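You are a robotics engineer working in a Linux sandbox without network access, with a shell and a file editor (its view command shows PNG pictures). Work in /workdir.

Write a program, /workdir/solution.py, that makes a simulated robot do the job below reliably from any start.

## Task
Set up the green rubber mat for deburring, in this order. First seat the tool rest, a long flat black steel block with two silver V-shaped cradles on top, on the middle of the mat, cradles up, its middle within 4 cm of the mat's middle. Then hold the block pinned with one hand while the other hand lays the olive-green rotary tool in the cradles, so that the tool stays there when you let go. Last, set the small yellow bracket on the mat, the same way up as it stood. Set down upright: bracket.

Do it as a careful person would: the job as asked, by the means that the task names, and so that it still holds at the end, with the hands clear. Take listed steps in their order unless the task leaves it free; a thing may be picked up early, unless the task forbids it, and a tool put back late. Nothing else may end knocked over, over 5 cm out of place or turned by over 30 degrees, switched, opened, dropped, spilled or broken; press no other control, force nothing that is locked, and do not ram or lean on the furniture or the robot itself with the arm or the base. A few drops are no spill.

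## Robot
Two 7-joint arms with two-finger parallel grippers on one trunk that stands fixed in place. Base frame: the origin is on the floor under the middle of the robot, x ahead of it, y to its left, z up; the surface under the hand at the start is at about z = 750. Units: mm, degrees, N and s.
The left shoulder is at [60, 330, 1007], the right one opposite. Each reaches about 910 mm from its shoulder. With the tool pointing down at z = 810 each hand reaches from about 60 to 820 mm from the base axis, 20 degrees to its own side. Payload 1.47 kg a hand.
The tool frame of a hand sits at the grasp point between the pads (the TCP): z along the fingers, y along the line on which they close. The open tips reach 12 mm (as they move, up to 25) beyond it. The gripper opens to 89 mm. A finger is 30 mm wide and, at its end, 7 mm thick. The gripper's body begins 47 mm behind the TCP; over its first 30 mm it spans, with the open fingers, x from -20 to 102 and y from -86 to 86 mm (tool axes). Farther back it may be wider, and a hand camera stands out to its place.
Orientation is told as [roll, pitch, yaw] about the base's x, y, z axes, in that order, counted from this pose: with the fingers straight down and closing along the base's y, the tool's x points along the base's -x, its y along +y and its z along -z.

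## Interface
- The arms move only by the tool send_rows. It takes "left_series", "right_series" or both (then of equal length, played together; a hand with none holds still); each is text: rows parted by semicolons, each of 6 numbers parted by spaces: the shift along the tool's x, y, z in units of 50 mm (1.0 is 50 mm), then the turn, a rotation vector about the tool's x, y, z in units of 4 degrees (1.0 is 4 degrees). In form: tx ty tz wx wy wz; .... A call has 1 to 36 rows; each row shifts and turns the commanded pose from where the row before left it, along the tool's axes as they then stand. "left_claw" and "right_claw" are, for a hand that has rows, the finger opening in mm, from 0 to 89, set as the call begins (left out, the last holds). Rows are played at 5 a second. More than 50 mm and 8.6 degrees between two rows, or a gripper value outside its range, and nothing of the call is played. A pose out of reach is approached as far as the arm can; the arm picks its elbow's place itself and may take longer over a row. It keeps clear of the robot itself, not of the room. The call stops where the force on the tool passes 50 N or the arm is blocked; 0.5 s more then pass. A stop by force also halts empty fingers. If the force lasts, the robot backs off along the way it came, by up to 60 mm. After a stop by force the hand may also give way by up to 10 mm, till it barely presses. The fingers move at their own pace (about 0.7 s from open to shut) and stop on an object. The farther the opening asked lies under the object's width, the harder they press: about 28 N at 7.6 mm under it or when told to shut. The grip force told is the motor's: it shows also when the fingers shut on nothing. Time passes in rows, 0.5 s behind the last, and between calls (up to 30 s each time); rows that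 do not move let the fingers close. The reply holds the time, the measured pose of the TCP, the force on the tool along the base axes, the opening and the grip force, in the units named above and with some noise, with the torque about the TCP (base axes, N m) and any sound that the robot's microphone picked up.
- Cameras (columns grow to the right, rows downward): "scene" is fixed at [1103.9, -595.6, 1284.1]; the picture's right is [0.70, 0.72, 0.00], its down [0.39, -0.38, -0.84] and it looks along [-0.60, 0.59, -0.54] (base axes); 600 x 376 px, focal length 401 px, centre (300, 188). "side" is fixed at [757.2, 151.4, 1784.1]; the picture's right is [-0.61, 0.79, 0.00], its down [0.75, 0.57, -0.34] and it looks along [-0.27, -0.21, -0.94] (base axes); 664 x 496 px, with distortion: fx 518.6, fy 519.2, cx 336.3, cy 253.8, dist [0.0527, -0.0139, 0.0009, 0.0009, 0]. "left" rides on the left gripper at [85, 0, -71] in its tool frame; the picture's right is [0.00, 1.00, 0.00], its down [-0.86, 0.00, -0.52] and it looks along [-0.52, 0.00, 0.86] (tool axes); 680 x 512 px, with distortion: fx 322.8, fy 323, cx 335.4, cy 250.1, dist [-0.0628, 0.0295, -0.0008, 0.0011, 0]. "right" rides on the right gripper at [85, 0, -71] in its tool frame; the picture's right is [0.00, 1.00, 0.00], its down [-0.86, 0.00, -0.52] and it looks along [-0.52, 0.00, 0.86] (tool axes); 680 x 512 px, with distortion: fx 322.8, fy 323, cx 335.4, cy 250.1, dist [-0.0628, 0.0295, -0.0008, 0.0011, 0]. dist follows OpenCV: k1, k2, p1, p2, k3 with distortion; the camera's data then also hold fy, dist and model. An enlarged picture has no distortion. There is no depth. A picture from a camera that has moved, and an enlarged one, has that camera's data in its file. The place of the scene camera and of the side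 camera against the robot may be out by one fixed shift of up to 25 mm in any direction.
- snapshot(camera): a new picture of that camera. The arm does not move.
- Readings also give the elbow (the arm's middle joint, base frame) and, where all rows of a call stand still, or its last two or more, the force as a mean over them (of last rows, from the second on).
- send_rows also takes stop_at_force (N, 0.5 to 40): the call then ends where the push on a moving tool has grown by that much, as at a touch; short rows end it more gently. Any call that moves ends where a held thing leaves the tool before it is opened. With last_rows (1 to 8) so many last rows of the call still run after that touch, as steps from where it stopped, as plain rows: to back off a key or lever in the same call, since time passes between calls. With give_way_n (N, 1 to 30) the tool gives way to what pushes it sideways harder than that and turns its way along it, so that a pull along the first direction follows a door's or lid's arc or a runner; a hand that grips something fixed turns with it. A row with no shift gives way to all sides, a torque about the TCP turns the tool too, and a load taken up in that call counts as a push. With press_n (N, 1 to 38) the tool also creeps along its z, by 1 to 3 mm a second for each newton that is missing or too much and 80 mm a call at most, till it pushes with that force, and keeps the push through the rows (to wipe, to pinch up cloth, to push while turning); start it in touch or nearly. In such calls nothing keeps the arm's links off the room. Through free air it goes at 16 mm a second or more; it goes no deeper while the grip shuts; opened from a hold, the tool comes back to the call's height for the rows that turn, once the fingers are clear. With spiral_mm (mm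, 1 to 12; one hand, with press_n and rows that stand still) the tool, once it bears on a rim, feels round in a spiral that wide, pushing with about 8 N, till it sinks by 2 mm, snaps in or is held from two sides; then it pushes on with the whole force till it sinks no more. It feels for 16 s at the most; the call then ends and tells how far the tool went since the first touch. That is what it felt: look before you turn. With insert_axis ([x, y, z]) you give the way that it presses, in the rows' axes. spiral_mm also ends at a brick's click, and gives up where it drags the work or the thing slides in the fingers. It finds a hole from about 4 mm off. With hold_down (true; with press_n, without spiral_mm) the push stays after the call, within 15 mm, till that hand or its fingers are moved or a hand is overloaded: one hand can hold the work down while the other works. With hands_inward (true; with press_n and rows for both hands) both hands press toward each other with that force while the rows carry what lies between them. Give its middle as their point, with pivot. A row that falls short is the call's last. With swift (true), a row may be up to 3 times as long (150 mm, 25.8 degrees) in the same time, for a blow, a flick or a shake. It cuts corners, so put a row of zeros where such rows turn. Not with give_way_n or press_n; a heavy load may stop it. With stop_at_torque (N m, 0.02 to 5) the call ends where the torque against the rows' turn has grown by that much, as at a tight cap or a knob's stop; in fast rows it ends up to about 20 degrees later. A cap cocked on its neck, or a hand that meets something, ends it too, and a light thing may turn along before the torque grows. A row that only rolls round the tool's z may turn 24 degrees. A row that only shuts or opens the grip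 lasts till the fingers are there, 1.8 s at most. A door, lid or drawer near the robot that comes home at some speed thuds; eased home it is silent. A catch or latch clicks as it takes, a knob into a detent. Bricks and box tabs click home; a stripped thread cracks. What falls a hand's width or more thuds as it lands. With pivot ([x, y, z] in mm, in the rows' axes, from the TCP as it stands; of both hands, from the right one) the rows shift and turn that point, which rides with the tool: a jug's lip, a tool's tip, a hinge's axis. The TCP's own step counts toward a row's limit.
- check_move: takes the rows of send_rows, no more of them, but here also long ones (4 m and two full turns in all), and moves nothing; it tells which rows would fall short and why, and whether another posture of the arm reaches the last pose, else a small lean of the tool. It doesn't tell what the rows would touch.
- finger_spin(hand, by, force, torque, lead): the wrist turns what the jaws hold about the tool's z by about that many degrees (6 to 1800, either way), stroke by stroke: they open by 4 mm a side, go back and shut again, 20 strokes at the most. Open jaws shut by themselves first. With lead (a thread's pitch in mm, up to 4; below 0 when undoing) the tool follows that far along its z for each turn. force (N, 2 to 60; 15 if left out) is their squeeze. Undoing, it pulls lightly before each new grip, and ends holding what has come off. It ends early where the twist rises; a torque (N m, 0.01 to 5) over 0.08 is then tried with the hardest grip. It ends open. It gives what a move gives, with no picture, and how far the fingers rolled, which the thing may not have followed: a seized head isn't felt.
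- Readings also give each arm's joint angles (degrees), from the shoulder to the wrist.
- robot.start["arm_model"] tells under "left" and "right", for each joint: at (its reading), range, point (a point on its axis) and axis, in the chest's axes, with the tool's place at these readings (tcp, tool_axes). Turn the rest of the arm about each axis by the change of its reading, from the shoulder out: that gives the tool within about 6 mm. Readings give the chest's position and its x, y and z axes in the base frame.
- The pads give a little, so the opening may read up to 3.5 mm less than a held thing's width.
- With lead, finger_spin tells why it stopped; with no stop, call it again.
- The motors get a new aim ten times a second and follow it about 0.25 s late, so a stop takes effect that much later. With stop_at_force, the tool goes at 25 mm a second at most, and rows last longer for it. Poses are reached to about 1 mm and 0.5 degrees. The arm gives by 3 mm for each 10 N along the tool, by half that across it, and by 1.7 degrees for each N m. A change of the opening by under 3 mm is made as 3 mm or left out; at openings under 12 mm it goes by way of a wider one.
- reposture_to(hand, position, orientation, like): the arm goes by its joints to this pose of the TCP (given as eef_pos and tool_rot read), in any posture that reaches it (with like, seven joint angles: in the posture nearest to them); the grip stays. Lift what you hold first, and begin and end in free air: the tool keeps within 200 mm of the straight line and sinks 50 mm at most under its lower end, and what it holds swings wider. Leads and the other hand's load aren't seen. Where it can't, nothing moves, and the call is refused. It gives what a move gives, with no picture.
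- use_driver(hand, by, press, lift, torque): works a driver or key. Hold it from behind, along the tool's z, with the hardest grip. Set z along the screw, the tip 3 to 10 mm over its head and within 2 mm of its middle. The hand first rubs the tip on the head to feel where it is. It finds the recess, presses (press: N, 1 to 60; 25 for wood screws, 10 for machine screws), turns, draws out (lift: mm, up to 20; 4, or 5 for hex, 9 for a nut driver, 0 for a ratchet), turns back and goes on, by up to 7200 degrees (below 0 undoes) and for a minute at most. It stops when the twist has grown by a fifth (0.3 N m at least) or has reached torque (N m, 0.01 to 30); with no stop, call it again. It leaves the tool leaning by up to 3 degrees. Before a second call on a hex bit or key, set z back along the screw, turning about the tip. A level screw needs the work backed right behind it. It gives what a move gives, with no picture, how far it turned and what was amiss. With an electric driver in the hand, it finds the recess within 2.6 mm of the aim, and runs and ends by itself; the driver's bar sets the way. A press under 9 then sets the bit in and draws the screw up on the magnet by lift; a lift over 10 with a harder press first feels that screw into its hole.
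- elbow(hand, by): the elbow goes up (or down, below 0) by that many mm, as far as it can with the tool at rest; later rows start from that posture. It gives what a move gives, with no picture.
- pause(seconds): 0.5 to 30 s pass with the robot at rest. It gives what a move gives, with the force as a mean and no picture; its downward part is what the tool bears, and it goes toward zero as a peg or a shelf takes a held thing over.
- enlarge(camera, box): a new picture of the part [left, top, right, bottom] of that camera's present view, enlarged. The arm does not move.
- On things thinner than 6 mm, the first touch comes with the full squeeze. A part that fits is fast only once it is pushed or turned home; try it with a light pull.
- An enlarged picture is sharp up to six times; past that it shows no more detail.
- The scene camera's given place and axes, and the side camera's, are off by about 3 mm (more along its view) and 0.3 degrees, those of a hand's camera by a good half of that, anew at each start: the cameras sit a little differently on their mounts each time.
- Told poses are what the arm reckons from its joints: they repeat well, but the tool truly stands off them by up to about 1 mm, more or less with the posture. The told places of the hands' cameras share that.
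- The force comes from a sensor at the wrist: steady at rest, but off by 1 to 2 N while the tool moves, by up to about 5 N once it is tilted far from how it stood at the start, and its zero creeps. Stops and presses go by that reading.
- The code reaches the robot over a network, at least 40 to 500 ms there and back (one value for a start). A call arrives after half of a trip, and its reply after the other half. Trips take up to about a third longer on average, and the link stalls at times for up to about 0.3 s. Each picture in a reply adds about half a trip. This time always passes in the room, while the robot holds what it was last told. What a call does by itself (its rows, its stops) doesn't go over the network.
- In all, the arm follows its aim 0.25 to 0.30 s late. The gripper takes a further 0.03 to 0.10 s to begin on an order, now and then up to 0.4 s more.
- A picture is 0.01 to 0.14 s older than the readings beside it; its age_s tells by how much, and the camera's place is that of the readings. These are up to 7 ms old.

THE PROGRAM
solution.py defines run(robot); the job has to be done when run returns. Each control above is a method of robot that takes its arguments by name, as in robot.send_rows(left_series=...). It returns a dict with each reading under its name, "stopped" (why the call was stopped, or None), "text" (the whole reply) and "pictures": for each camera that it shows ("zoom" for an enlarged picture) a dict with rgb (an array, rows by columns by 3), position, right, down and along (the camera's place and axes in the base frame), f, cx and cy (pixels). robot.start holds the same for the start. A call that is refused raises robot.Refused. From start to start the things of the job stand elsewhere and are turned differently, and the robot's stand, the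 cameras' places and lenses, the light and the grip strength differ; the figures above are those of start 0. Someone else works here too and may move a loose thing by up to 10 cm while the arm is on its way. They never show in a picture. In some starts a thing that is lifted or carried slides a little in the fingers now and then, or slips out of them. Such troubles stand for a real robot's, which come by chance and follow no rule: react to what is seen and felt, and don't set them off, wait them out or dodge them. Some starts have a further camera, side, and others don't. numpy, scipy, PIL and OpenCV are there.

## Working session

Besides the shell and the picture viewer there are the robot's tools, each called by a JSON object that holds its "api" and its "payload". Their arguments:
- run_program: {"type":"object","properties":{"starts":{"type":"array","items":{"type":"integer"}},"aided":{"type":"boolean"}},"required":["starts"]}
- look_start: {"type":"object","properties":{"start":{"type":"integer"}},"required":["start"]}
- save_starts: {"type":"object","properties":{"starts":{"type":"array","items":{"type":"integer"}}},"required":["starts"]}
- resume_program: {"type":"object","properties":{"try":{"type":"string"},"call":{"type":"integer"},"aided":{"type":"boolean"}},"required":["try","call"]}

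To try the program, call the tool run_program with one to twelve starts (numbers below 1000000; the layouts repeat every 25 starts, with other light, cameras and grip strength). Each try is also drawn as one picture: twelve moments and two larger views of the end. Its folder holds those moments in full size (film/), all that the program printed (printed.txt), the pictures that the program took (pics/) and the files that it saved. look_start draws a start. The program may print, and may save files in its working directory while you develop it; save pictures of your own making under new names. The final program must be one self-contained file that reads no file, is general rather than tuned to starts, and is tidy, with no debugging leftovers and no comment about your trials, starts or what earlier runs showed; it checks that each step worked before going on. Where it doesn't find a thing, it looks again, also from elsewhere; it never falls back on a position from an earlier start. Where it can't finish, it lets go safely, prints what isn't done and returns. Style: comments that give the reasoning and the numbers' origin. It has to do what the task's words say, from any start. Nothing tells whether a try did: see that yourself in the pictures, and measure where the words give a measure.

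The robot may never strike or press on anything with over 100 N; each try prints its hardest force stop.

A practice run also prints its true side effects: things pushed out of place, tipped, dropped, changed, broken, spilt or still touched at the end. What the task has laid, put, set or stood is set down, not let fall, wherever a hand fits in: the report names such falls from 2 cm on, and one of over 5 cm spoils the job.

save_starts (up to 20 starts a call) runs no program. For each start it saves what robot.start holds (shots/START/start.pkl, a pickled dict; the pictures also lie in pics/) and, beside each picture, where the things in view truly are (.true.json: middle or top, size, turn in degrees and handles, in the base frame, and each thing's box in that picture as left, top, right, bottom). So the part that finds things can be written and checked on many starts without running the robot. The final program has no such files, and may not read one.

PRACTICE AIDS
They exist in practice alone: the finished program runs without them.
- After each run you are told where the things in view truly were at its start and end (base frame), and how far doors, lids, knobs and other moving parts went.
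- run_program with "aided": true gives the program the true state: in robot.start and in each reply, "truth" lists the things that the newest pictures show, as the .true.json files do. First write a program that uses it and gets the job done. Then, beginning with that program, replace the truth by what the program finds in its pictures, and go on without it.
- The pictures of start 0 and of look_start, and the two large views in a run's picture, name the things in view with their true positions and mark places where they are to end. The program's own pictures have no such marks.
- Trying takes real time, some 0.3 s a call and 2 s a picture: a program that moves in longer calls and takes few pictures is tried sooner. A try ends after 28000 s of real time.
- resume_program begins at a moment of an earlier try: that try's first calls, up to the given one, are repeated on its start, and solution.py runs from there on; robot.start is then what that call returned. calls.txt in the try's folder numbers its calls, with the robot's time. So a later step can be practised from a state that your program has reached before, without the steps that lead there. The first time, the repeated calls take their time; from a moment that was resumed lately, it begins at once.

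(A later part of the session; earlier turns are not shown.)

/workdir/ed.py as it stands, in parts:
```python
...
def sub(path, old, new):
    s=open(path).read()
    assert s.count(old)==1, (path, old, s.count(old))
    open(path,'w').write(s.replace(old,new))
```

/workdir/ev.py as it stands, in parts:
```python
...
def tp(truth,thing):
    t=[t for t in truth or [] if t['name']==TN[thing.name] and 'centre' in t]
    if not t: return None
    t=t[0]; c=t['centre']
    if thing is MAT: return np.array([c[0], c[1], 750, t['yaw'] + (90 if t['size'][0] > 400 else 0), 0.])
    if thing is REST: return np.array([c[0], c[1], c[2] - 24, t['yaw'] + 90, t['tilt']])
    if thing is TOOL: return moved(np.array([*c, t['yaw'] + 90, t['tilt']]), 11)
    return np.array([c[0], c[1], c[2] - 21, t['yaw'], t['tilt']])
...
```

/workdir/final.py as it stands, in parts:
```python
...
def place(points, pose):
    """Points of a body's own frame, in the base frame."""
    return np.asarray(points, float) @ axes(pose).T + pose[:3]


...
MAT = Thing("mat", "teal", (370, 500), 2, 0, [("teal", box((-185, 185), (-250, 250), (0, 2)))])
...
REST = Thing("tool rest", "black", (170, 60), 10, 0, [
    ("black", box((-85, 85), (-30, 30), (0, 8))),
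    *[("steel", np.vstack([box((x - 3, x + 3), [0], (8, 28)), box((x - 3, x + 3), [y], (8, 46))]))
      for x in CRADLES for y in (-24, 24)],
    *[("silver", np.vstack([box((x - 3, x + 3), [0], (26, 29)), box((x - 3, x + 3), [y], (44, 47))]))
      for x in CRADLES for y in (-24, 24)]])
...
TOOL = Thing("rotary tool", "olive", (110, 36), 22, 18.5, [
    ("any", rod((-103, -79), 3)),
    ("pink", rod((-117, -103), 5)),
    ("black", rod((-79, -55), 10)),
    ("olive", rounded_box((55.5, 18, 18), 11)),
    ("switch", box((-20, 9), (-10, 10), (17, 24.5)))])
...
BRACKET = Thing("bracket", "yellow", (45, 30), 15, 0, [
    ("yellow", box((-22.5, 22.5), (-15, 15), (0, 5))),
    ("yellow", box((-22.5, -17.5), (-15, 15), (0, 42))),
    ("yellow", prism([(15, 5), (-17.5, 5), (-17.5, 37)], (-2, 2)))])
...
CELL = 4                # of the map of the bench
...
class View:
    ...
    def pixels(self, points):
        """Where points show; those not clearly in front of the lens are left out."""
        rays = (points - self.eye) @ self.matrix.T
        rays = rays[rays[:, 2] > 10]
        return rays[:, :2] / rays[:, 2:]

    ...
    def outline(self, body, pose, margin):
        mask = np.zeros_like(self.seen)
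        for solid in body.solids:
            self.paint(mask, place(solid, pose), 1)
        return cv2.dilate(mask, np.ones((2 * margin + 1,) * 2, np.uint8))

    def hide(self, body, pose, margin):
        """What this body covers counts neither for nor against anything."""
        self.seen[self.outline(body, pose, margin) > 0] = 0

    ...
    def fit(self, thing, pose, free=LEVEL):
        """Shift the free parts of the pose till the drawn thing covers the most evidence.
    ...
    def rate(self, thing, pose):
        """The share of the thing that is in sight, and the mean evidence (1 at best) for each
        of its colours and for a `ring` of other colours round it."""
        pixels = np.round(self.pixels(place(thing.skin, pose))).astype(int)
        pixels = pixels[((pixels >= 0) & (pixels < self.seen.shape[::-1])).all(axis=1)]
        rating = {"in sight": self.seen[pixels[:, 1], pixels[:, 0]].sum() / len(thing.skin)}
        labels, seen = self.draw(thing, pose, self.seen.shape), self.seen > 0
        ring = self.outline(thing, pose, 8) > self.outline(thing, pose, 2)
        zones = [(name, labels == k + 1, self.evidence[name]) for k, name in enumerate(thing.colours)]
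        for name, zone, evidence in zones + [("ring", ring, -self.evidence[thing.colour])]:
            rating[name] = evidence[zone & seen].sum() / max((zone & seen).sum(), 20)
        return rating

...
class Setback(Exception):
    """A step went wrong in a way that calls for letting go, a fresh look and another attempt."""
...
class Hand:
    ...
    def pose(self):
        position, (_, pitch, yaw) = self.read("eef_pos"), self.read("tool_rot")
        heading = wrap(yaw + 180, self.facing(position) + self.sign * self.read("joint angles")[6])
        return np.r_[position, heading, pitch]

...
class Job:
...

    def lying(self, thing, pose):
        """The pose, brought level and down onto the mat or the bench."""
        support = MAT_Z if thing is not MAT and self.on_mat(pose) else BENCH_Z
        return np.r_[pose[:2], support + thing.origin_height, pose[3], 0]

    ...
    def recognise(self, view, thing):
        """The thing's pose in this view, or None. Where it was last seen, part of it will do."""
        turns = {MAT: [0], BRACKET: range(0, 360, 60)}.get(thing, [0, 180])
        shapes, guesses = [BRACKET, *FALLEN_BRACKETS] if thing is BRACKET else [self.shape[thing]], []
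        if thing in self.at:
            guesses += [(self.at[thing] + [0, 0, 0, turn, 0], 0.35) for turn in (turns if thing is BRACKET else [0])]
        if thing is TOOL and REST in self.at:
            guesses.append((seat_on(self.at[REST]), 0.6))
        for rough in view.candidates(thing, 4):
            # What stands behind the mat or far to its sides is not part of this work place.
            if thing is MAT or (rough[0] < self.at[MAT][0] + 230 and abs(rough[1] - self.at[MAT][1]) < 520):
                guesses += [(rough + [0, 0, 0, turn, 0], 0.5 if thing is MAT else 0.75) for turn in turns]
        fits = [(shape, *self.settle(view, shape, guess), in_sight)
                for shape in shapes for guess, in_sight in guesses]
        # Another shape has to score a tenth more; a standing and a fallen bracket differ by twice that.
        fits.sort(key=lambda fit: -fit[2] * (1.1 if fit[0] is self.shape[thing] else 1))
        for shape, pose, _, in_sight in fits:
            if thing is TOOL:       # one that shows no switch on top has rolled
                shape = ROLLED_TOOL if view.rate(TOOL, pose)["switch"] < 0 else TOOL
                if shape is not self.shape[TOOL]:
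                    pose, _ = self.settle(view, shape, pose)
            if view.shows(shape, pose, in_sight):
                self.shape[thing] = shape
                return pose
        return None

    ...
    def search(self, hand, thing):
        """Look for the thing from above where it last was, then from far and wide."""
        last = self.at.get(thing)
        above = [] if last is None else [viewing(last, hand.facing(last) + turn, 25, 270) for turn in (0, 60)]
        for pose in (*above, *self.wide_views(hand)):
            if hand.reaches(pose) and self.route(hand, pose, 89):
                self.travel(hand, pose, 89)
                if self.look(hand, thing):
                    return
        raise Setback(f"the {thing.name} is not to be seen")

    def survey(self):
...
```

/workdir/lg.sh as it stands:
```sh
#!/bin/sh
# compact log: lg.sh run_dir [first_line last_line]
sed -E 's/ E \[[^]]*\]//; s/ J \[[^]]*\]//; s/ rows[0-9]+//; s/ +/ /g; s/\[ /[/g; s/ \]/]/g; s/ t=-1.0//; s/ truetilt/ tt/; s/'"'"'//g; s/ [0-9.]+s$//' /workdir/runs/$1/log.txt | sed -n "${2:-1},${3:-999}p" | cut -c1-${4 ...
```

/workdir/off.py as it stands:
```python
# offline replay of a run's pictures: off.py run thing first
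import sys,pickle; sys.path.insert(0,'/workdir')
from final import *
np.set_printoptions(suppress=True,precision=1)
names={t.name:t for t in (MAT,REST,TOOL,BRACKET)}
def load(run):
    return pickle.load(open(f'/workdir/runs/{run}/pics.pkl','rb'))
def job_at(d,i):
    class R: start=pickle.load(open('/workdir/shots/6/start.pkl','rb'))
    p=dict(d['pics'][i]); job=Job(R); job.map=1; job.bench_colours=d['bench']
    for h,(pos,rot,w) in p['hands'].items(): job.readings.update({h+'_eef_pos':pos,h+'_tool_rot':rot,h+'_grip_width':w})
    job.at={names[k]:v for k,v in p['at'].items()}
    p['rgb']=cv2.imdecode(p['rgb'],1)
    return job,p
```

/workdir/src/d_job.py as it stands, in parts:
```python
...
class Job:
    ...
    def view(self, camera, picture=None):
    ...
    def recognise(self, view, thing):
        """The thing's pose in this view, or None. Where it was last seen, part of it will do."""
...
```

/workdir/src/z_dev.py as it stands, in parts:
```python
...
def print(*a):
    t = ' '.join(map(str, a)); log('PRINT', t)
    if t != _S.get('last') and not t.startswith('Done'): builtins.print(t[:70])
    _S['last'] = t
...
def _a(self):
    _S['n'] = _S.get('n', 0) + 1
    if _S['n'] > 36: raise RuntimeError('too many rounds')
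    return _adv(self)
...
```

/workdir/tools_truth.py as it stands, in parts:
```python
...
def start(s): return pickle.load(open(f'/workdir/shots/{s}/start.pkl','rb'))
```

```bash
cd /workdir && n=$(grep -n "left the tool" runs/026_start6/log.txt | head -1 | cut -d: -f1); sh lg.sh 026_start6 $((n-26)) $((n+42)) 190
```

```text
 SEE rotary tool [594.4 -121.8 806.5 -67.7 0.4] err [0.7 0. -5.5 0.3] tt 1.0 {in sight: 0.97, pink: -0.2, black: 0.76, olive: 0.83, switch: 0.87, ring: 0.98}
 #54 L t=86.2 [544. 218.4 836.2] [0. 0.1 179.8] F [-0.2 0.3 0.8] w 49.7 0.0 
 #55 pic11 left
 SEE bracket stands foot truez 771.0 [552. 219.2 750. -0.1 0.] err [1. 0.3 0. 0.9] tt 0.0 {in sight: 1.0, yellow: 0.77, ring: 1.0}
 TAKE bracket (-6, 2, 0, 0, 50, 30, 0)
 #56 L t=88.2 [545.6 219.2 834.6] [-0.1 0.1 179.8] F [0. 0.1 0.5] w 49.7 0.0 
 #57 L t=91.1 [544.9 219.2 775.7] [-0.1 0.1 179.8] F [-0.4 0.2 0.5] w 49.7 0.1 
 #58 L t=92.3 [545.1 219.2 776.1] [-0.1 0.2 179.8] F [-0.4 0.3 0.7] w 30.4 20.2 
 #59 L t=93.3 [545.8 219.3 792.6] [-0.1 0.2 179.8] F [-0.4 0. 0.2] w 29.9 21.0 
 #60 L t=95.7 [461.4 41.9 794.8] [0.1 0.2 160.2] F [-0.3 0. 1.] w 29.9 21.1 
TIP back Grip(x=-6, tip_height=2, turn=0, lean=0, opening=50, width=30, leeway=0)
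 #61 L t=98.2 [461.4 41.8 794.9] [-0.2 63.5 160.] F [0.7 0.6 0.4] w 29.9 20.8 
 #62 L t=99.0 [461.4 42.1 783.7] [0.3 64.2 160.6] F [0.6 0. 0.8] w 29.9 20.8 
 #63 L t=100.1 [461.4 42.1 783.9] [0.3 64.1 160.6] F [0.5 0. 0.5] w 36.4 0.1 
 #64 L t=101.3 [461.4 42.1 783.9] [0.3 64.1 160.6] F [0.5 -0.2 0.5] w 80.3 0.0 
 #65 L t=102.5 [461. 42.2 844.5] [0.3 64.1 160.6] F [0.6 0.1 0.4] w 80.3 0.1 
 #66 pic12 left
 SEE bracket stands foot truez 774.0 [459.2 47.3 752. 515.9 0.] err [-1.3 -1.8 -1. 23.9] tt 90.0 {in sight: 1.0, yellow: 0.88, ring: 0.99}
 #67 L t=106.1 [465. 44.6 836.8] [-0.2 0.2 156.1] F [-0.4 0.4 0.3] w 50.4 0.0 
 #68 pic13 left
 SEE bracket stands foot truez 774.0 [455.4 48. 752. 156.1 0.] err [1.8 0.6 -1. 24.1] tt 90.0 {in sight: 1.0, yellow: 0.8, ring: 1.0}
 TAKE bracket (-6, 2, 180, 0, 50, 30, 0)
 #69 L t=107.9 [460.2 46.2 836.] [-0.2 0.2 156.1] F [0.1 -0.2 0.2] w 50.4 0.0 
 #70 L t=110.8 [459.9 46. 778.8] [0.1 -0.1 156.] F [-0.1 0.1 0.2] w 50.4 0.0 
 #71 L t=112.8 [459.9 46. 779.] [0.1 0. 156.] F [-0.1 0.2 0.3] w 29.9 21.1 
 #72 L t=113.8 [460.2 45.8 795.] [0.1 0. 156.] F [-0.2 -0.2 0.1] w 29.9 20.5 
 #73 L t=116.3 [500.9 85.2 795.3] [-0.1 0. 80.1] F [0.3 0.1 -0.2] w 3.9 19.0 stopped in row 11 (left hand): the held thing left the tool; the commanded pose is now the measured one
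PRINT Setback: stopped in row 11 (left hand): the held thing left the tool; the commanded pose is now the measured one
 #75 L t=119.0 [500.9 85. 795.1] [-0.1 0. 80.1] F [0. 0. 0.6] w 3.9 18.4 TOUCH
 #76 L t=120.0 [500.8 85. 795.1] [-0.1 0. 80.1] F [-0.2 -0.2 0.6] w 3.9 18.9 TOUCH
 #77 L t=121.3 [500.8 85. 795.1] [-0.1 0. 80.1] F [-0.1 -0.3 0.] w 8.1 0.1 
 #78 L t=122.5 [500.8 85. 795.1] [-0.1 0. 80.1] F [0. -0.3 0.] w 32.0 0.0 
 #79 L t=123.8 [500.7 85.2 852.9] [-0.2 0.1 80.1] F [0.2 0. 0.2] w 32.0 0.0 
 #80 pic14 left
 SEE bracket stands None truez 774.0 [501.2 85.6 752. -281.1 0.] err [2. -1.7 -1. -47.1] tt 90.0 {in sight: 1.0, yellow: 0.84, ring: 1.0}
SET_BRACKET
RIGHT_BRACKET
 #81 L t=127.8 [501.1 85.9 834.7] [0.1 -0.4 169.] F [-0.3 0. 0.2] w 64.0 0.2 
 #82 pic15 left
 SEE bracket stands None truez 774.0 [500.5 85.5 752. 441.3 0.] err [2.3 -1. -1. -44.7] tt 90.0 {in sight: 1.0, yellow: 0.65, ring: 1.0}
 TAKE bracket (0, 1, -90, 0, 64, 42, 3)
 #83 L t=129.8 [500.7 85.5 834.8] [0.1 0.2 171.2] F [0.1 0.1 0.4] w 64.0 0.0 
 #84 L t=132.7 [500.7 85.1 775.7] [-0.5 0.1 171.3] F [0.2 -0.1 0.3] w 64.0 0.0 
 #85 L t=134.5 [500.7 85.4 776.5] [-0.4 0.1 171.2] F [0.1 0.6 2.6] w 42.1 20.8 
 #86 L t=135.5 [500.4 85.6 791.7] [0.1 0.1 171.3] F [0. 0.2 0.2] w 42.1 21.5 
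 #87 L t=136.5 [480.5 60.5 792.7] [0.1 0.1 168.9] F [-0.2 0.4 0.4] w 42.1 20.9 
 #88 L t=138.1 [480.1 60.5 776.7] [0.1 0.1 168.9] F [0. 0. 1.2] w 42.1 20.9 TOUCH
 #89 L t=139.1 [480.1 60.5 776.7] [0.1 0. 168.9] F [0.4 0. 0.6] w 46.0 0.0 
 #90 L t=140.4 [480.1 60.5 776.7] [0.1 0. 168.9] F [0.5 0. 0.7] w 69.9 0.1 
 #91 L t=141.6 [480.3 60.4 834.8] [0.1 0.1 168.9] F [0. 0.3 0.4] w 69.9 0.0 
 #92 pic16 left
 SEE bracket stands None truez 774.0 [480.1 63.5 752. 79.6 0.] err [1.8 -1.7 -1. -51.4] tt 90.0 {in sight: 1.0, yellow: 0.67, ring: 1.0}
SET_BRACKET
RIGHT_BRACKET
 #93 L t=145.8 [480. 65.3 841.2] [0.1 -34.9 -100.4] F [0.1 0.1 -0.2] w 49.9 0.1 
 #94 pic17 left
 SEE rotary tool [730.4 -537.2 768.5 -80.8 0.] err [436.8 -29.5 -43.5 -12.8] tt 1.0 {in sight: 1.0, pink: -0.05, black: 0.0, olive: 0.73, ring: 0.61}
 SEE bracket stands None truez 774.0 [479.4 57.1 752. 77.4 0.] err [-2.5 3. -1. -53.6] tt 90.0 {in sight: 1.0, yellow: 0.86, ring: 0.99}
 SEE tool rest [245.4 -42.8 750. 88.8 0.] err [-212.6 -293.3 -2. 156.8] tt 0.0 {in sight: 0.91, black: 0.96, steel: 0.98, silver: 0.93, ring: 0.61}
 TAKE bracket (-6, 2, 0, -35, 50, 30, 0)
 #95 L t=149.1 [480.7 59.7 841.] [0.1 -34.8 -102.8] F [0.1 -0.1 0.6] w 49.9 0.1 
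 #96 L t=152.1 [479.8 59.7 782.6] [0.1 -34.9 -102.8] F [-0.1 0.5 0.4] w 49.9 0.1 
 #97 L t=153.3 [480.2 59.9 782.5] [-0.4 -34.9 -102.4] F [0.3 -0.1 0.5] w 30.4 21.1 
 #98 L t=154.3 [479.8 59.4 799.] [0.2 -34.8 -102.8] F [0. 0.1 0.1] w 29.9 20.7 
 #99 L t=160.1 [454.8 77.7 791.4] [-0.2 55.1 145.6] F [0.8 0. 0.5] w 29.9 21.0 
 #100 L t=161.7 [455.3 77.9 778.7] [0.3 55.1 146.] F [0.1 0.4 1.2] w 29.9 21.0 TOUCH
 #101 L t=162.7 [454.9 78. 778.7] [0.3 55.1 145.9] F [-0.1 0.2 1.6] w 29.9 20.6 TOUCH
 #102 L t=163.8 [454.9 78. 778.6] [0.3 55.1 145.9] F [0.5 0.2 0.7] w 34.1 0.0 
 #103 L t=164.8 [454.9 78. 778.6] [0.3 55.1 145.9] F [0.5 0.1 0.8] w 58.5 0.1 
```

View /workdir/runs/026_start6/film.png

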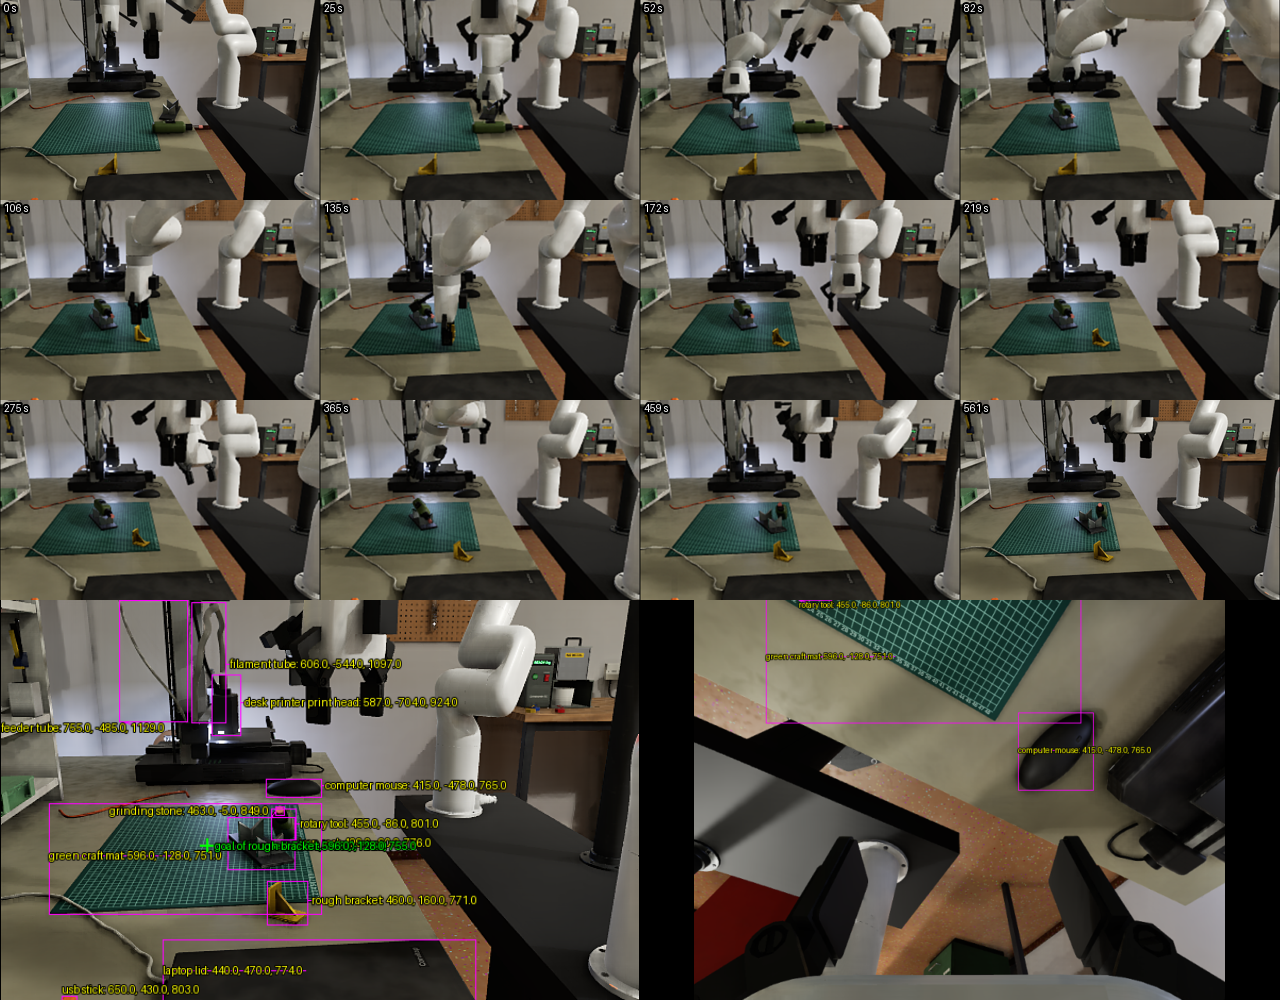

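```bash
cd /workdir && cat > /tmp/s.py <<'E'
import sys; sys.path.insert(0,'/workdir')
from off import *
ims=[]
for run,i in (('026_start1',20),('026_start6',17),('026_start1',24)):
    d=load(run); job,p=job_at(d,i); v=job.view(p['cam'],p)
    print(run,i,v.eye,[(n,f) for n,f in p.get('fits',[])])
    lens=np.array([[p['f'],0,p['cx']],[0,p['fy'],p['cy']],[0,0,1]])
    im=cv2.undistort(p['rgb'],lens,np.array(p['dist']))[:,:,::-1].copy()
    for t in (TOOL,REST):
        print(t.name,job.at[t],{k:round(float(x),2) for k,x in v.rate(t,job.at[t]).items()})
        q,_=v.fit(t,job.at[t]); print('  fit',q,{k:round(float(x),2) for k,x in v.rate(t,q).items()})
        cv2.drawContours(im,cv2.findContours(v.outline(t,job.at[t],0),0,1)[0],-1,(0,255,0),1)
        v.hide(t,job.at[t],3)
    for n,f in p.get('fits',[]):
        if f is not None: cv2.drawContours(im,cv2.findContours(v.outline(names[n],f,0),0,1)[0],-1,(255,0,255),1)
    ims.append(im)
cv2.imwrite('/workdir/v/s.png',np.hstack(ims))
E
python3 /tmp/s.py; grep -h "SEE tool rest \[" runs/026_start1/log.txt | sed -n '4,12p' | sed -E 's/ +/ /g' | cut -c1-190;  grep -h "SEE .* \[" runs/026_start16/log.txt | sed -n '14,24p' | sed -E 's/ +/ /g' | cut -c1-190
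```

```text
026_start1 20 [513.7 209.1 850.1] [('rotary tool', array([ 737.5, -614.7,  768.5,  356.2,    0. ])), ('bracket', array([480.3,  98.2, 752. , 434.7,   0. ])), ('tool rest', array([244. ,   5.9, 750. , 269.2,   0. ]))]
rotary tool [596.3 -73.4 809.9 292.   -0.3] {'in sight': 1.0, 'any': 0.0, 'pink': 0.93, 'black': 0.0, 'olive': -0.21, 'switch': 0.24, 'ring': 1.0}
  fit [ 620.5 -166.3  809.9  282.1   -0.3] {'in sight': 1.0, 'any': 0.0, 'pink': 0.0, 'black': 0.0, 'olive': 0.05, 'switch': 0.99, 'ring': 0.75}
tool rest [598.9 -80.9 752.  291.8   0. ] {'in sight': 0.85, 'black': 0.48, 'steel': 0.87, 'silver': 0.07, 'ring': 1.0}
  fit [601.  -87.2 752.  291.3   0. ] {'in sight': 0.82, 'black': 0.7, 'steel': 0.91, 'silver': -0.06, 'ring': 1.0}
026_start6 17 [499.9 175.  851.1] [('rotary tool', array([ 730.4, -537.2,  768.5,  -80.8,    0. ])), ('bracket', array([479.4,  57.1, 752. ,  77.4,   0. ])), ('tool rest', array([245.4, -42.8, 750. ,  88.8,   0. ]))]
rotary tool [ 594.4 -121.8  806.5  -67.7    0.4] {'in sight': 1.0, 'any': 0.0, 'pink': -0.38, 'black': 0.0, 'olive': -0.38, 'switch': -0.36, 'ring': 0.98}
  fit [ 553.1 -285.3  806.5   -9.     0.4] {'in sight': 0.16, 'any': 0.0, 'pink': -1.0, 'black': 1.0, 'olive': -0.25, 'switch': 0.0, 'ring': 0.77}
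tool rest [ 597. -130.  752.  -68.    0.] {'in sight': 0.76, 'black': 0.37, 'steel': 0.86, 'silver': 0.21, 'ring': 0.98}
  fit [ 598.2 -138.8  752.   -68.5    0. ] {'in sight': 0.71, 'black': 0.72, 'steel': 0.88, 'silver': 0.17, 'ring': 0.98}
026_start1 24 [ 228.8   31.7 1019.1] [('tool rest', None)]
rotary tool [ 737.5 -614.7  768.5  356.2    0. ] {'in sight': 0.0, 'any': 0.0, 'pink': 0.0, 'black': 0.0, 'olive': 0.0, 'switch': 0.0, 'ring': 0.0}
  fit [ 737.5 -614.7  768.5  356.2    0. ] {'in sight': 0.0, 'any': 0.0, 'pink': 0.0, 'black': 0.0, 'olive': 0.0, 'switch': 0.0, 'ring': 0.0}
tool rest [244.    5.9 750.  269.2   0. ] {'in sight': 1.0, 'black': -0.81, 'steel': -0.93, 'silver': -0.97, 'ring': 0.66}
  fit [119.3  -7.7 750.  369.4   0. ] {'in sight': 1.0, 'black': 0.89, 'steel': 1.0, 'silver': 0.14, 'ring': -0.66}
 SEE tool rest [598.9 -80.9 752. 291.8 0. ] err [ 0.6 1.8 0. -0.2] truetilt 0.0 {'in sight': 0.9, 'black': 0.92, 'steel': 0.94, 'silver': 0.64, 'ring': 1.0} 0.5s
 SEE tool rest [244. 5.9 750. 269.2 0. ] err [-213.2 -295.7 -2. -22.8] truetilt 0.0 {'in sight': 0.95, 'black': 0.99, 'steel': 1.0, 'silver': 0.99, 'ring': 0.59} 0.7s
 SEE tool rest [ 242. -148. 750. 271.1 0. ] err [ -71.2 -355.2 -2. -20.9] truetilt 0.0 {'in sight': 1.0, 'black': 0.63, 'steel': 1.0, 'silver': 0.07, 'ring': 0.49} 0.8s
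 SEE tool rest [ 241.3 -146.5 750. 271.5 0. ] err [ -72.9 -355.3 -2. -20.5] truetilt 0.0 {'in sight': 1.0, 'black': 0.48, 'steel': 1.0, 'silver': 0.2, 'ring': 0.54} 0.7s
 SEE tool rest [196.7 -97. 750. 253.3 0. ] err [-135.5 -378.1 -2. -38.7] truetilt 0.0 {'in sight': 0.49, 'black': 0.48, 'steel': 1.0, 'silver': 0.19, 'ring': 0.56} 0.7s
 SEE tool rest [197.9 -94.8 750. 254.1 0. ] err [-137.1 -376.1 -2. -37.9] truetilt 0.0 {'in sight': 0.51, 'black': 0.41, 'steel': 0.99, 'silver': 0.26, 'ring': 0.67} 0.6s
 SEE tool rest [197.8 -97. 750. 254.4 0. ] err [-135.1 -377.1 -2. -37.6] truetilt 0.0 {'in sight': 0.51, 'black': 0.47, 'steel': 0.96, 'silver': 0.22, 'ring': 0.6} 0.7s
 SEE tool rest [198. -96.2 750. 255.5 0. ] err [-135.8 -376.6 -2. -36.5] truetilt 0.0 {'in sight': 0.51, 'black': 0.49, 'steel': 0.97, 'silver': 0.2, 'ring': 0.57} 0.6s
 SEE tool rest [197.5 -95.3 750. 254.2 0. ] err [-136.8 -376.7 -2. -37.8] truetilt 0.0 {'in sight': 0.52, 'black': 0.49, 'steel': 0.93, 'silver': 0.26, 'ring': 0.58} 0.6s
 SEE bracket stands foot truez 771.0 [454.4 251.8 750. 401. 0. ] err [-1.3 -0.5 0. -1. ] truetilt 0.0 {'in sight': 1.0, 'yellow': 0.94, 'ring': 0.98} 0.8s
 SEE bracket stands foot truez 771.0 [454.2 251.2 750. 40.9 0. ] err [-1.8 -0.8 0. -1.1] truetilt 0.0 {'in sight': 1.0, 'yellow': 0.95, 'ring': 1.0} 0.7s
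 SEE bracket fallen foot truez 767.0 [461.6 96.4 752. 157.5 0. ] err [ -2.4 -0.4 6. -90.5] truetilt 90.0 {'in sight': 1.0, 'yellow': 0.97, 'ring': 1.0} 0.6s
 SEE bracket fallen foot truez 767.0 [462. 95.9 752. 157.7 0. ] err [ -2.1 0.2 6. -90.3] truetilt 90.0 {'in sight': 1.0, 'yellow': 0.88, 'ring': 1.0} 0.8s
 SEE bracket fallen foot truez 767.0 [498.8 98.1 752. 268.6 0. ] err [ -1.1 -0.9 6. -90.4] truetilt 90.0 {'in sight': 1.0, 'yellow': 0.93, 'ring': 1.0} 0.8s
 SEE bracket fallen None truez 767.0 [499. 98.6 752. 630. 0. ] err [ -1. -0.4 6. -89. ] truetilt 90.0 {'in sight': 0.9, 'yellow': 0.97, 'ring': 1.0} 0.7s
 SEE bracket fallen None truez 767.0 [498.5 98.4 752. 628.7 0. ] err [ -1.5 -0.6 6. -90.3] truetilt 90.0 {'in sight': 1.0, 'yellow': 0.93, 'ring': 1.0} 0.7s
 SEE bracket fallen None truez 767.0 [481.4 97.1 752. 75.6 0. ] err [ -2.5 0.3 6. -90.4] truetilt 90.0 {'in sight': 1.0, 'yellow': 0.94, 'ring': 1.0} 0.7s
 SEE rotary tool [ 763. -666.3 768.5 350.7 0. ] err [611.9 -66.1 -43.5 58.7] truetilt 1.0 {'in sight': 0.91, 'pink': 0.0, 'black': 0.3, 'olive': 0.42, 'switch': 0.33, 'ring': 0.51} 0.6s
 SEE bracket fallen None truez 767.0 [478.3 98.4 752. 435.8 0. ] err [ 0.8 -0.2 6. -90.2] truetilt 90.0 {'in sight': 1.0, 'yellow': 0.9, 'ring': 1.0} 0.7s
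 SEE tool rest [242.2 4.4 750. 88.6 0. ] err [-213.4 -297.5 -2. 156.6] truetilt 0.0 {'in sight': 0.91, 'black': 0.99, 'steel': 1.0, 'silver': 1.0, 'ring': 0.82} 0.7s
```

View /workdir/v/s.png

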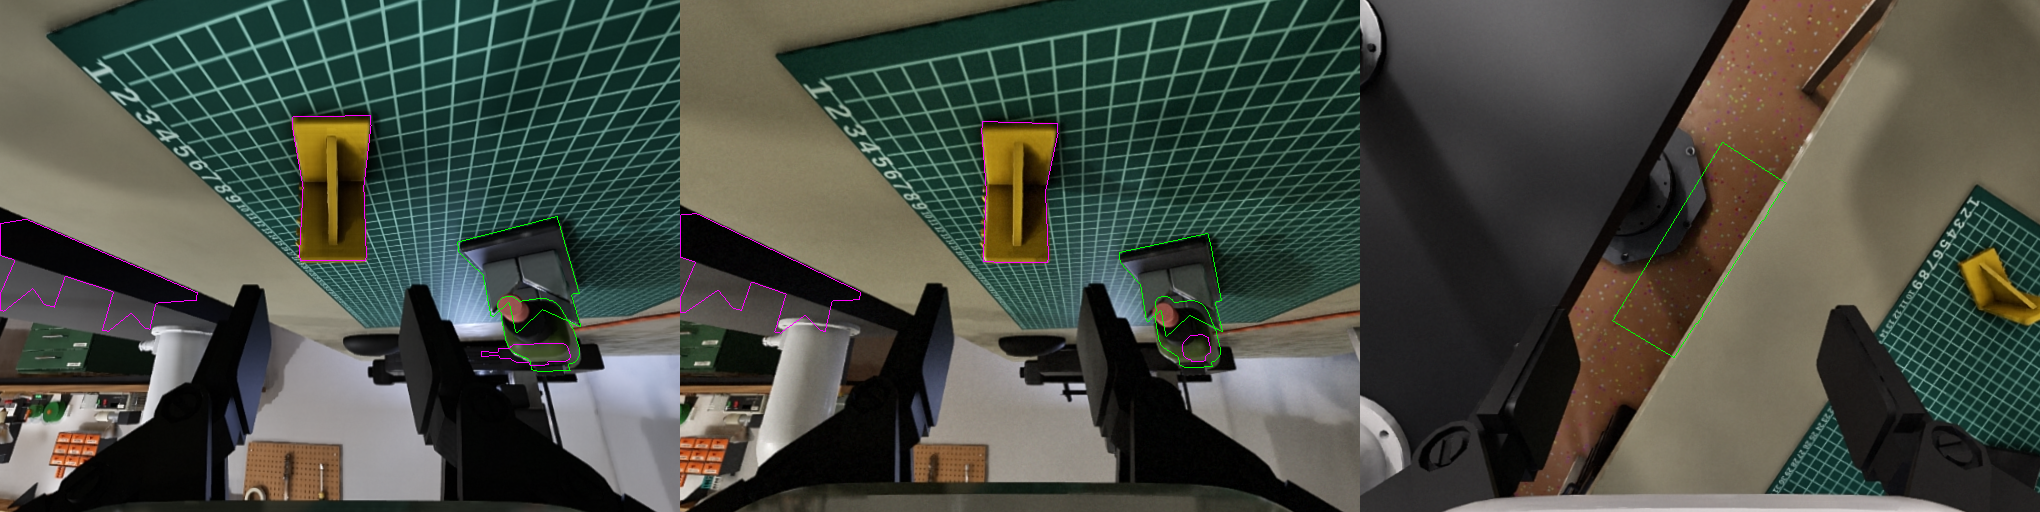

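```bash
cd /workdir && cat > /tmp/s.py <<'E'
import sys; sys.path.insert(0,'/workdir')
from off import *
import glob,os
out=[];el={}
for f in sorted(glob.glob('/workdir/runs/0[12]*/pics.pkl')):
    d=pickle.load(open(f,'rb'))
    if not d.get('map') or 'bench' not in d['map'] or '026_' in f: continue
    mat=[p['at']['mat'] for p in d['pics'] if 'at' in p and 'mat' in p['at']]
    if len(mat)<3: continue
    mat=mat[2]; B=d['map']['bench']
    edge, middle = int(mat[0] - 200) // CELL, int(mat[1] + 700) // CELL
    while edge > 0 and B[edge, max(middle - 75, 0):middle + 75].mean() > 0.15: edge -= 1
    out.append(round(edge*CELL-mat[0]))
    for p in d['pics']:
        for n,q in p.get('fits',[]):
            if q is not None:
                e=np.array(p['position'])-q[:3]; el.setdefault(n,[]).append(round(np.degrees(np.arcsin(e[2]/np.linalg.norm(e)))))
print(sorted(out))
for n in el: print(n,sorted(el[n])[:12])
import json
for cam in ('scene','left','right'):
  E=[]
  for f in glob.glob('/workdir/shots/*/start.pkl'):
    s=pickle.load(open(f,'rb')); e=np.array(s['pictures'][cam]['position'])-[650,-80,750]; E.append(round(np.degrees(np.arcsin(e[2]/np.linalg.norm(e)))))
  print(cam,sorted(E))
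E
python3 /tmp/s.py
```

```text
[-333, -332, -332, -331, -331, -330, -330, -329, -329, -329, -329, -329, -329, -329, -329, -329, -328, -328, -328, -328, -328, -328, -328, -328, -327, -327, -327, -327, -327, -327, -327, -326, -326, -326, -326, -326, -326, -326, -326, -325, -325, -325, -325, -325, -325, -325, -324, -324, -324, -324]
tool rest [41, 41, 41, 47, 47, 49, 49, 50, 50, 52, 53, 55]
mat [41, 41, 41, 41, 41, 41, 41, 41, 41, 41, 41, 41]
rotary tool [63, 63, 63, 63, 63, 63, 63, 63, 63, 63, 63, 63]
bracket [40, 43, 46, 46, 47, 48, 48, 49, 49, 49, 50, 50]
scene [18, 18, 19, 19, 19, 21, 21, 21, 21, 21, 22, 22, 22, 22, 22, 22, 22, 23, 23, 24, 24, 24, 25, 26, 26, 26, 27, 27, 27, 28, 28, 28, 29, 29, 29, 30, 30, 32, 34, 38]
left [30, 39, 39, 40, 40, 40, 41, 42, 42, 42, 42, 42, 42, 42, 42, 43, 43, 43, 43, 43, 43, 43, 44, 44, 44, 45, 45, 45, 45, 46, 46, 46, 47, 47, 47, 47, 47, 48, 52, 52]
right [38, 41, 41, 42, 42, 42, 43, 43, 43, 44, 44, 44, 44, 44, 44, 45, 45, 46, 46, 47, 47, 47, 47, 48, 48, 48, 48, 48, 48, 48, 49, 49, 50, 50, 50, 51, 51, 51, 52, 53]
```

```bash
cd /workdir && python3 - <<'E'
from ed import *
sub(V,'''        of its colours and for a `ring` of other colours round it."""
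''','''        of its colours and for a `ring` of other colours round it. From under 30 degrees above
        the level, a thing's parts no longer hide one another as drawn, so it counts as unseen."""
''')
sub(V,'''        rating = {"in sight": self.seen[pixels[:, 1], pixels[:, 0]].sum() / len(thing.skin)}
''','''        from_above = thing is MAT or self.eye[2] - pose[2] > np.linalg.norm(self.eye - pose[:3]) / 2
        rating = {"in sight": from_above * self.seen[pixels[:, 1], pixels[:, 0]].sum() / len(thing.skin)}
''')
sub(V,'''            edge -= 1
''','''            edge -= 1
        self.front = edge * CELL
''')
sub(J,'''            # What stands behind the mat or far to its sides is not part of this work place.
            if thing is MAT or (rough[0] < self.at[MAT][0] + 230 and abs(rough[1] - self.at[MAT][1]) < 520):
''','''            if thing is MAT or self.in_work_place(rough):
''')
sub(J,'''    def lying(self, thing, pose):''','''    def in_work_place(self, pose):
        """What shows beyond the bench's front edge, behind the mat or far to its sides is something else."""
        front = self.map.front - 10 if self.map else 0
        return front < pose[0] < self.at[MAT][0] + 230 and abs(pose[1] - self.at[MAT][1]) < 520

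    def lying(self, thing, pose):''')
sub(J,'''        raise Setback(f"the {thing.name} is not to be seen")
''','''        if thing is REST and TOOL in self.at:
            self.unsure.add(TOOL)       # a tool that is not where it is thought to be may hide it
        raise Setback(f"the {thing.name} is not to be seen")
''')
sub('/workdir/off.py',"job.map=1;","job.map=type('M',(),dict(front=(d['map'] or {}).get('front',0)));")
sub(D,"if _S['n'] > 36:","if _S['n'] > 22:")
E
sh mk.sh src/z_dev.py src/z_tip.py; awk 'length>118' final.py; python3 ev.py bracket 014 018 021 022 | cut -c1-220;  python3 ev.py "tool rest" 021 022 | cut -c1-220; python3 ev.py "rotary tool" 021 022 | cut -c1-220; n=$(grep -n "^TIPPED" runs/026_start20/log.txt | head -1 | cut -d: -f1); sh lg.sh 026_start20 $n $((n+80)) 150 | grep -v "pic[0-9]"
```

```text
140 looks 138 found; rms [ 1.5  1.9  0.  11.6] max [  4.7  14.7   0.  135.3]
  in sight [0.46, 0.74, 0.77, 0.91, 0.92, 0.93]
  yellow [0.73, 0.74, 0.76, 0.77, 0.79, 0.79]
  ring [0.49, 0.87, 0.89, 0.9, 0.91, 0.91]
014_start9 4 None {'in sight': 0.01, 'yellow': -1.0, 'ring': 0.5}
018_start18 13 None {'in sight': 0.2, 'yellow': 0.59, 'ring': 1.0}
022_start78 11 [  0.8  14.7   0.  135.3] {'in sight': 0.77, 'yellow': 0.77, 'ring': 0.49}
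89 looks 89 found; rms [1.6 1.6 0.  0.5] max [5.  3.8 0.  1.2]
  in sight [0.61, 0.64, 0.66, 0.68, 0.83, 0.83]
  black [0.48, 0.49, 0.55, 0.57, 0.58, 0.61]
  steel [0.06, 0.13, 0.14, 0.17, 0.21, 0.24]
  silver [0.22, 0.36, 0.39, 0.4, 0.4, 0.42]
  ring [0.56, 0.8, 0.85, 0.86, 0.9, 0.9]
90 looks 90 found; rms [1.9 1.5 2.3 0.4] max [4.7 4.  7.8 1.2]
  in sight [0.61, 0.92, 0.93, 0.94, 0.94, 0.94]
  pink [-1.0, -1.0, -0.55, -0.42, -0.4, -0.36]
  black [0.0, 0.62, 0.65, 0.66, 0.66, 0.67]
  olive [0.54, 0.57, 0.61, 0.61, 0.62, 0.62]
  switch [0.37, 0.38, 0.38, 0.4, 0.4, 0.41]
  ring [0.72, 0.77, 0.77, 0.8, 0.81, 0.81]
021_start51 11 [ 0.2  1.3 -5.6  0.2] {'in sight': 0.94, 'pink': -0.11, 'black': 0.72, 'olive': 0.78, 'switch': 0.85, 'ring': 0.99}
021_start52 13 [ 0.8  0.4 -5.5  0.3] {'in sight': 0.94, 'pink': 0.25, 'black': 0.67, 'olive': 0.81, 'switch': 0.85, 'ring': 0.98}
022_start79 9 [-1.5  0.2 -6.3  0.6] {'in sight': 0.95, 'pink': 0.0, 'black': 0.77, 'olive': 0.84, 'switch': 0.87, 'ring': 0.99}
022_start79 10 [-1.8  0.5 -6.7  0.6] {'in sight': 0.97, 'pink': 0.0, 'black': 0.76, 'olive': 0.83, 'switch': 0.87, 'ring': 1.0}
022_start82 9 [ 0.4  0.2 -6.6  0.2] {'in sight': 0.95, 'pink': 0.02, 'black': 0.71, 'olive': 0.81, 'switch': 0.86, 'ring': 0.99}
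022_start82 10 [-0.8 -0.6 -7.8  0.5] {'in sight': 0.97, 'pink': 0.0, 'black': 0.66, 'olive': 0.81, 'switch': 0.85, 'ring': 0.99}
022_start94 10 [-2.5 -0.3 -5.3 -0.2] {'in sight': 0.98, 'pink': 0.24, 'black': 0.74, 'olive': 0.82, 'switch': 0.87, 'ring': 0.99}
TIPPED [621.6 77.6 752. -52.2 0.]
 #77 L t=144.7 [614.4 88.2 835.4] [0.1 0. -52.2] F [-0.3 0.1 0.3] w 0.0 17.5 
 #78 L t=145.8 [614.4 88.2 835.4] [0.1 0. -52.2] F [-0.4 0. 0.3] w 0.0 17.5 
PRINT Setback: test tip side
 SEE bracket fallen None truez 767.0 [621.7 77.9 752. 308. 0.] err [-0.8 -2.1 6. -90.] tt 90.0 {in sight: 0.9, yellow: 0.97, ring: 1.0}
SET_BRACKET
RIGHT_BRACKET
 CHOOSE None
 #80 L t=152.6 [615.6 86.8 835.2] [0.5 0.1 128.] F [-0.2 -0.3 -0.2] w 64.0 0.1 
 SEE bracket fallen None truez 767.0 [620. 80.7 752. 307.8 0.] err [-0.4 1.2 6. -90.2] tt 90.0 {in sight: 1.0, yellow: 0.88, ring: 1.0}
 TAKE bracket (-10, 2, 0, 0, 64, 42, 3)
 #82 L t=155.0 [613.2 87.4 835.1] [0.1 -0.2 128.1] F [-0.8 -0.2 0.3] w 64.0 0.1 
 #83 L t=158.1 [613.7 88. 778.1] [-0.2 0.1 128.1] F [-0.7 -0.2 0.6] w 64.0 0.0 
 #84 L t=159.9 [613.4 87.9 778.2] [-0.2 0.1 128.] F [-0.8 -0.3 0.4] w 44.8 25.3 
 #85 L t=161.2 [613.4 87.7 793.5] [-0.2 0.1 128.1] F [-0.5 -0.3 -0.1] w 44.8 25.3 
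 #86 L t=165.5 [618.1 90.3 794.3] [-0.1 -0.2 -105.6] F [-0.6 -0.4 0.] w 44.8 25.3 
 #87 L t=167.3 [618.6 90.4 777.9] [-0.2 -0.3 -105.5] F [-0.8 -0.3 0.4] w 44.8 24.7 TOUCH
 #88 L t=168.5 [618.6 90.4 777.9] [-0.2 -0.3 -105.5] F [-0.3 -0.4 0.3] w 49.2 0.1 
 #89 L t=169.9 [618.6 90.4 778.] [-0.2 -0.3 -105.5] F [-0.5 -0.3 0.1] w 73.2 0.1 
 #90 L t=171.4 [617.9 90.4 836.2] [-0.2 -0.3 -105.5] F [-0.4 0. 0.4] w 73.2 0.0 
 SEE bracket fallen None truez 767.0 [620.7 98.2 752. 434.4 0.] err [-0.2 1.8 6. -89.6] tt 90.0 {in sight: 1.0, yellow: 0.95, ring: 1.0}
SET_BRACKET
RIGHT_BRACKET
 #92 L t=175.2 [620.4 96.6 840.7] [0.1 -34.8 -105.5] F [-0.3 -0.4 0.4] w 64.0 0.0 
 SEE bracket fallen None truez 767.0 [620.3 97.5 752. 434.3 0.] err [-0. 2.6 6. -89.7] tt 90.0 {in sight: 1.0, yellow: 0.94, ring: 1.0}
 TAKE bracket (-9, 2, 0, -35, 64, 42, 3)
 #94 L t=177.5 [619.5 97.8 839.4] [0.1 -34.8 -105.4] F [-0.3 -0.7 0.7] w 64.0 0.1 
 #95 L t=180.7 [620. 97.5 782.4] [0.1 -34.8 -106.] F [0. -0.4 0.5] w 64.0 0.1 
 #96 L t=182.6 [619.7 97.6 782.2] [0.1 -34.8 -106.] F [-0.2 -0.1 0.6] w 44.8 25.0 
 #97 L t=183.8 [620. 97.3 798.5] [0.1 -34.8 -105.9] F [-0.3 -0.5 0.3] w 44.8 24.9 
 #98 L t=188.5 [592.2 111.1 788.6] [0. 54.9 157.9] F [-0.1 0.4 -0.2] w 44.8 24.3 
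 #99 L t=190.1 [592.1 111.2 777.4] [0. 54.9 157.9] F [-0.1 0.2 0.3] w 44.8 25.2 TOUCH
 #100 L t=191.3 [592.3 111. 777.4] [0. 54.8 157.9] F [-0.3 0.1 -0.1] w 44.8 24.8 TOUCH
 #101 L t=192.6 [592.4 111. 777.3] [0. 54.9 157.9] F [-0.3 0. 0.] w 49.2 0.0 
 #102 L t=194.0 [592.5 111.8 777.6] [0. 54.9 157.9] F [0.1 -0.4 0.1] w 73.2 0.0 
 #103 L t=195.6 [591.6 112. 835.7] [0. 54.8 157.9] F [-0.2 -0.3 -0.1] w 73.2 0.2 
 SEE rotary tool [752.4 -113.5 778.7 128.5 18.9] err [42.2 15.6 -33.3 -163.5] tt 1.0 {in sight: 1.0, pink: 0.0, black: 0.0, olive: 0.65, switch: 0.94,
 SEE bracket stands None truez 773.0 [605.7 105.7 752. 70.2 0.] err [-0.7 1.1 0. 0.2] tt 0.0 {in sight: 1.0, yellow: 0.96, ring: 0.99}
LAY_TOOL
 #105 L t=201.1 [704.7 -41.2 893.6] [0.2 30.1 112.1] F [-0.1 -0.4 0.5] w 88.8 0.1 
 SEE rotary tool [722.1 -81. 812. 292. 1.5] err [0.8 -0.3 0. -0.] tt 1.0 {in sight: 1.0, pink: 0.64, black: 0.81, olive: 0.85, switch: 0.91, ring: 1.0
SET_BRACKET
RIGHT_BRACKET
 #107 L t=204.8 [605.6 106.6 834.3] [-0.2 0.2 160.4] F [-0.6 -0.1 0.2] w 64.0 0.0 
 SEE bracket stands None truez 773.0 [606.5 105.2 752. 70.4 0.] err [-1. 0.2 0. 0.4] tt 0.0 {in sight: 1.0, yellow: 0.85, ring: 1.0}
 TAKE bracket (0, 1, -90, 0, 64, 42, 3)
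 #109 L t=207.2 [606.4 105. 834.] [-0.2 0.2 160.3] F [-0.6 -0.2 0.5] w 64.0 0.0 
 #110 L t=210.3 [606.1 103.6 776.1] [0.1 -0.1 160.2] F [-0.4 0. 0.4] w 64.0 0.1 
 #111 L t=212.0 [606.3 103.7 776.6] [0.1 0. 160.2] F [-0.7 -0.2 0.4] w 44.8 24.9 
 #112 L t=213.4 [606.1 104.6 792.7] [0.1 0. 160.2] F [-0.5 -0.3 0.1] w 44.8 24.7 
 #113 L t=214.4 [619.8 100.4 791.7] [0.1 -0.1 160.2] F [-0.7 -0.5 0.3] w 44.8 24.6 
 #114 L t=216.2 [619.9 99.3 776.3] [0.1 0. 160.2] F [-0.6 -0.1 0.7] w 44.8 24.8 TOUCH
 #115 L t=217.4 [620.3 100.3 776.4] [0.1 0. 160.2] F [-0.3 0. 0.5] w 49.2 0.0 
 #116 L t=218.7 [620.3 100.3 776.5] [0.1 0. 160.2] F [-0.6 0. 0.5] w 73.2 0.1 
 #117 L t=220.1 [620.2 100. 834.6] [0.1 0. 160.2] F [-0.5 -0.1 0.1] w 73.2 0.0 
 SEE bracket stands None truez 773.0 [620. 98.9 752. 431.6 0.] err [-0.5 0.9 0. 1.6] tt 0.0 {in sight: 1.0, yellow: 0.89, ring: 1.0}
OVERVIEW
 #119 L t=224.1 [556.4 52.8 1008.9] [0. 30.1 145.] F [-0.1 -0.6 0.1] w 88.8 0.0 
 SEE mat [746.3 -76.7 750. 0.3 0.] err [0.3 1.3 0. 0.3] tt 0.0 {in sight: 0.64, teal: 0.98, ring: 1.0}
PRINT Done: the rest is seated, the tool lies in its cradles and the bracket stands on the mat.
```

```bash
cd /workdir && cat > /tmp/s.py <<'E'
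import sys; sys.path.insert(0,'/workdir')
from off import *
from ev import tp
ims=[]
for run,i in (('022_start78',11),('026_start20',None)):
    d=load(run)
    if i is None: i=[k for k,p in enumerate(d['pics']) if len(p.get('fits',[]))==2 and p['fits'][0][0]=='rotary tool' and p['fits'][1][0]=='bracket'][-1]
    job,p=job_at(d,i); v=job.view(p['cam'],p)
    print(run,i,v.eye,p.get('fits'), job.at[BRACKET], tp(p['truth'],BRACKET))
    lens=np.array([[p['f'],0,p['cx']],[0,p['fy'],p['cy']],[0,0,1]])
    im=cv2.undistort(p['rgb'],lens,np.array(p['dist']))[:,:,::-1].copy()
    im[v.seen==0]//=2
    r=job.recognise(v,BRACKET); print(r,job.shape[BRACKET] is BRACKET)
    t=tp(p['truth'],BRACKET); print(v.rate(BRACKET,t), v.fit(BRACKET,t), v.fit(job.shape[BRACKET],r))
    cv2.drawContours(im,cv2.findContours(v.outline(job.shape[BRACKET],r,0),0,1)[0],-1,(255,0,255),1)
    cv2.drawContours(im,cv2.findContours(v.outline(TOOL,job.at[TOOL],0),0,1)[0],-1,(0,255,0),1)
    e=v.eye-job.at[TOOL][:3]; print('tool elev',np.degrees(np.arcsin(e[2]/np.linalg.norm(e))), v.rate(TOOL,job.at[TOOL]), v.fit(TOOL,job.at[TOOL]), job.at[TOOL])
    ims.append(im)
cv2.imwrite('/workdir/v/s.png',np.hstack(ims))
E
python3 /tmp/s.py | sed 's/np.float[0-9]*//g' | cut -c1-420
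```

```text
022_start78 11 [347.1 117.8 906. ] [('bracket', None)] [326.2 206.2 750.  104.2   0. ] [350. 112. 750. 104.   0.]
[335.6 109.2 750.  239.3   0. ] False
{'in sight': (0.5714285714285714), 'yellow': (0.9072309440155714), 'ring': (0.7011553276909722)} (array([350.8, 110.1, 750. , 104.8,   0. ]), (7196.2041015625)) (array([335.6, 109.2, 750. , 239.7,   0. ]), (5377.857421875))
tool elev 15.226489623747625 {'in sight': (0.0), 'any': (0.0), 'pink': (0.0), 'black': (0.0), 'olive': (0.0), 'switch': (0.0), 'ring': (0.0)} (array([ 591.5, -121.6,  812.9,  292.5,   -0.3]), 0) [ 591.5 -121.6  812.9  292.5   -0.3]
026_start20 19 [583.1 114.3 946.4] [('rotary tool', array([ 752.4, -113.5,  778.7,  128.5,   18.9])), ('bracket', array([605.7, 105.7, 752. ,  70.2,   0. ]))] [620.  100.  773.  -22.2  90. ] [607. 106. 752.  70.   0.]
[605.7 105.7 752.   70.2   0. ] True
{'in sight': (1.0), 'yellow': (0.916949553848634), 'ring': (0.9466401228667997)} (array([605.7, 105.7, 752. ,  70.1,   0. ]), (5100.33349609375)) (array([605.7, 105.7, 752. ,  70.1,   0. ]), (5099.5205078125))
tool elev 29.84344163611153 {'in sight': (0.0), 'any': (0.0), 'pink': (0.5657516528873382), 'black': (0.8676443796168888), 'olive': (0.2744544454262436), 'switch': (0.5565105572081449), 'ring': (0.9969803402356455)} (array([725.4, -85.7, 809.3, 293.4,   0.2]), (5036.702880859375)) [722.  -80.2 809.3 292.7   0.2]
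```

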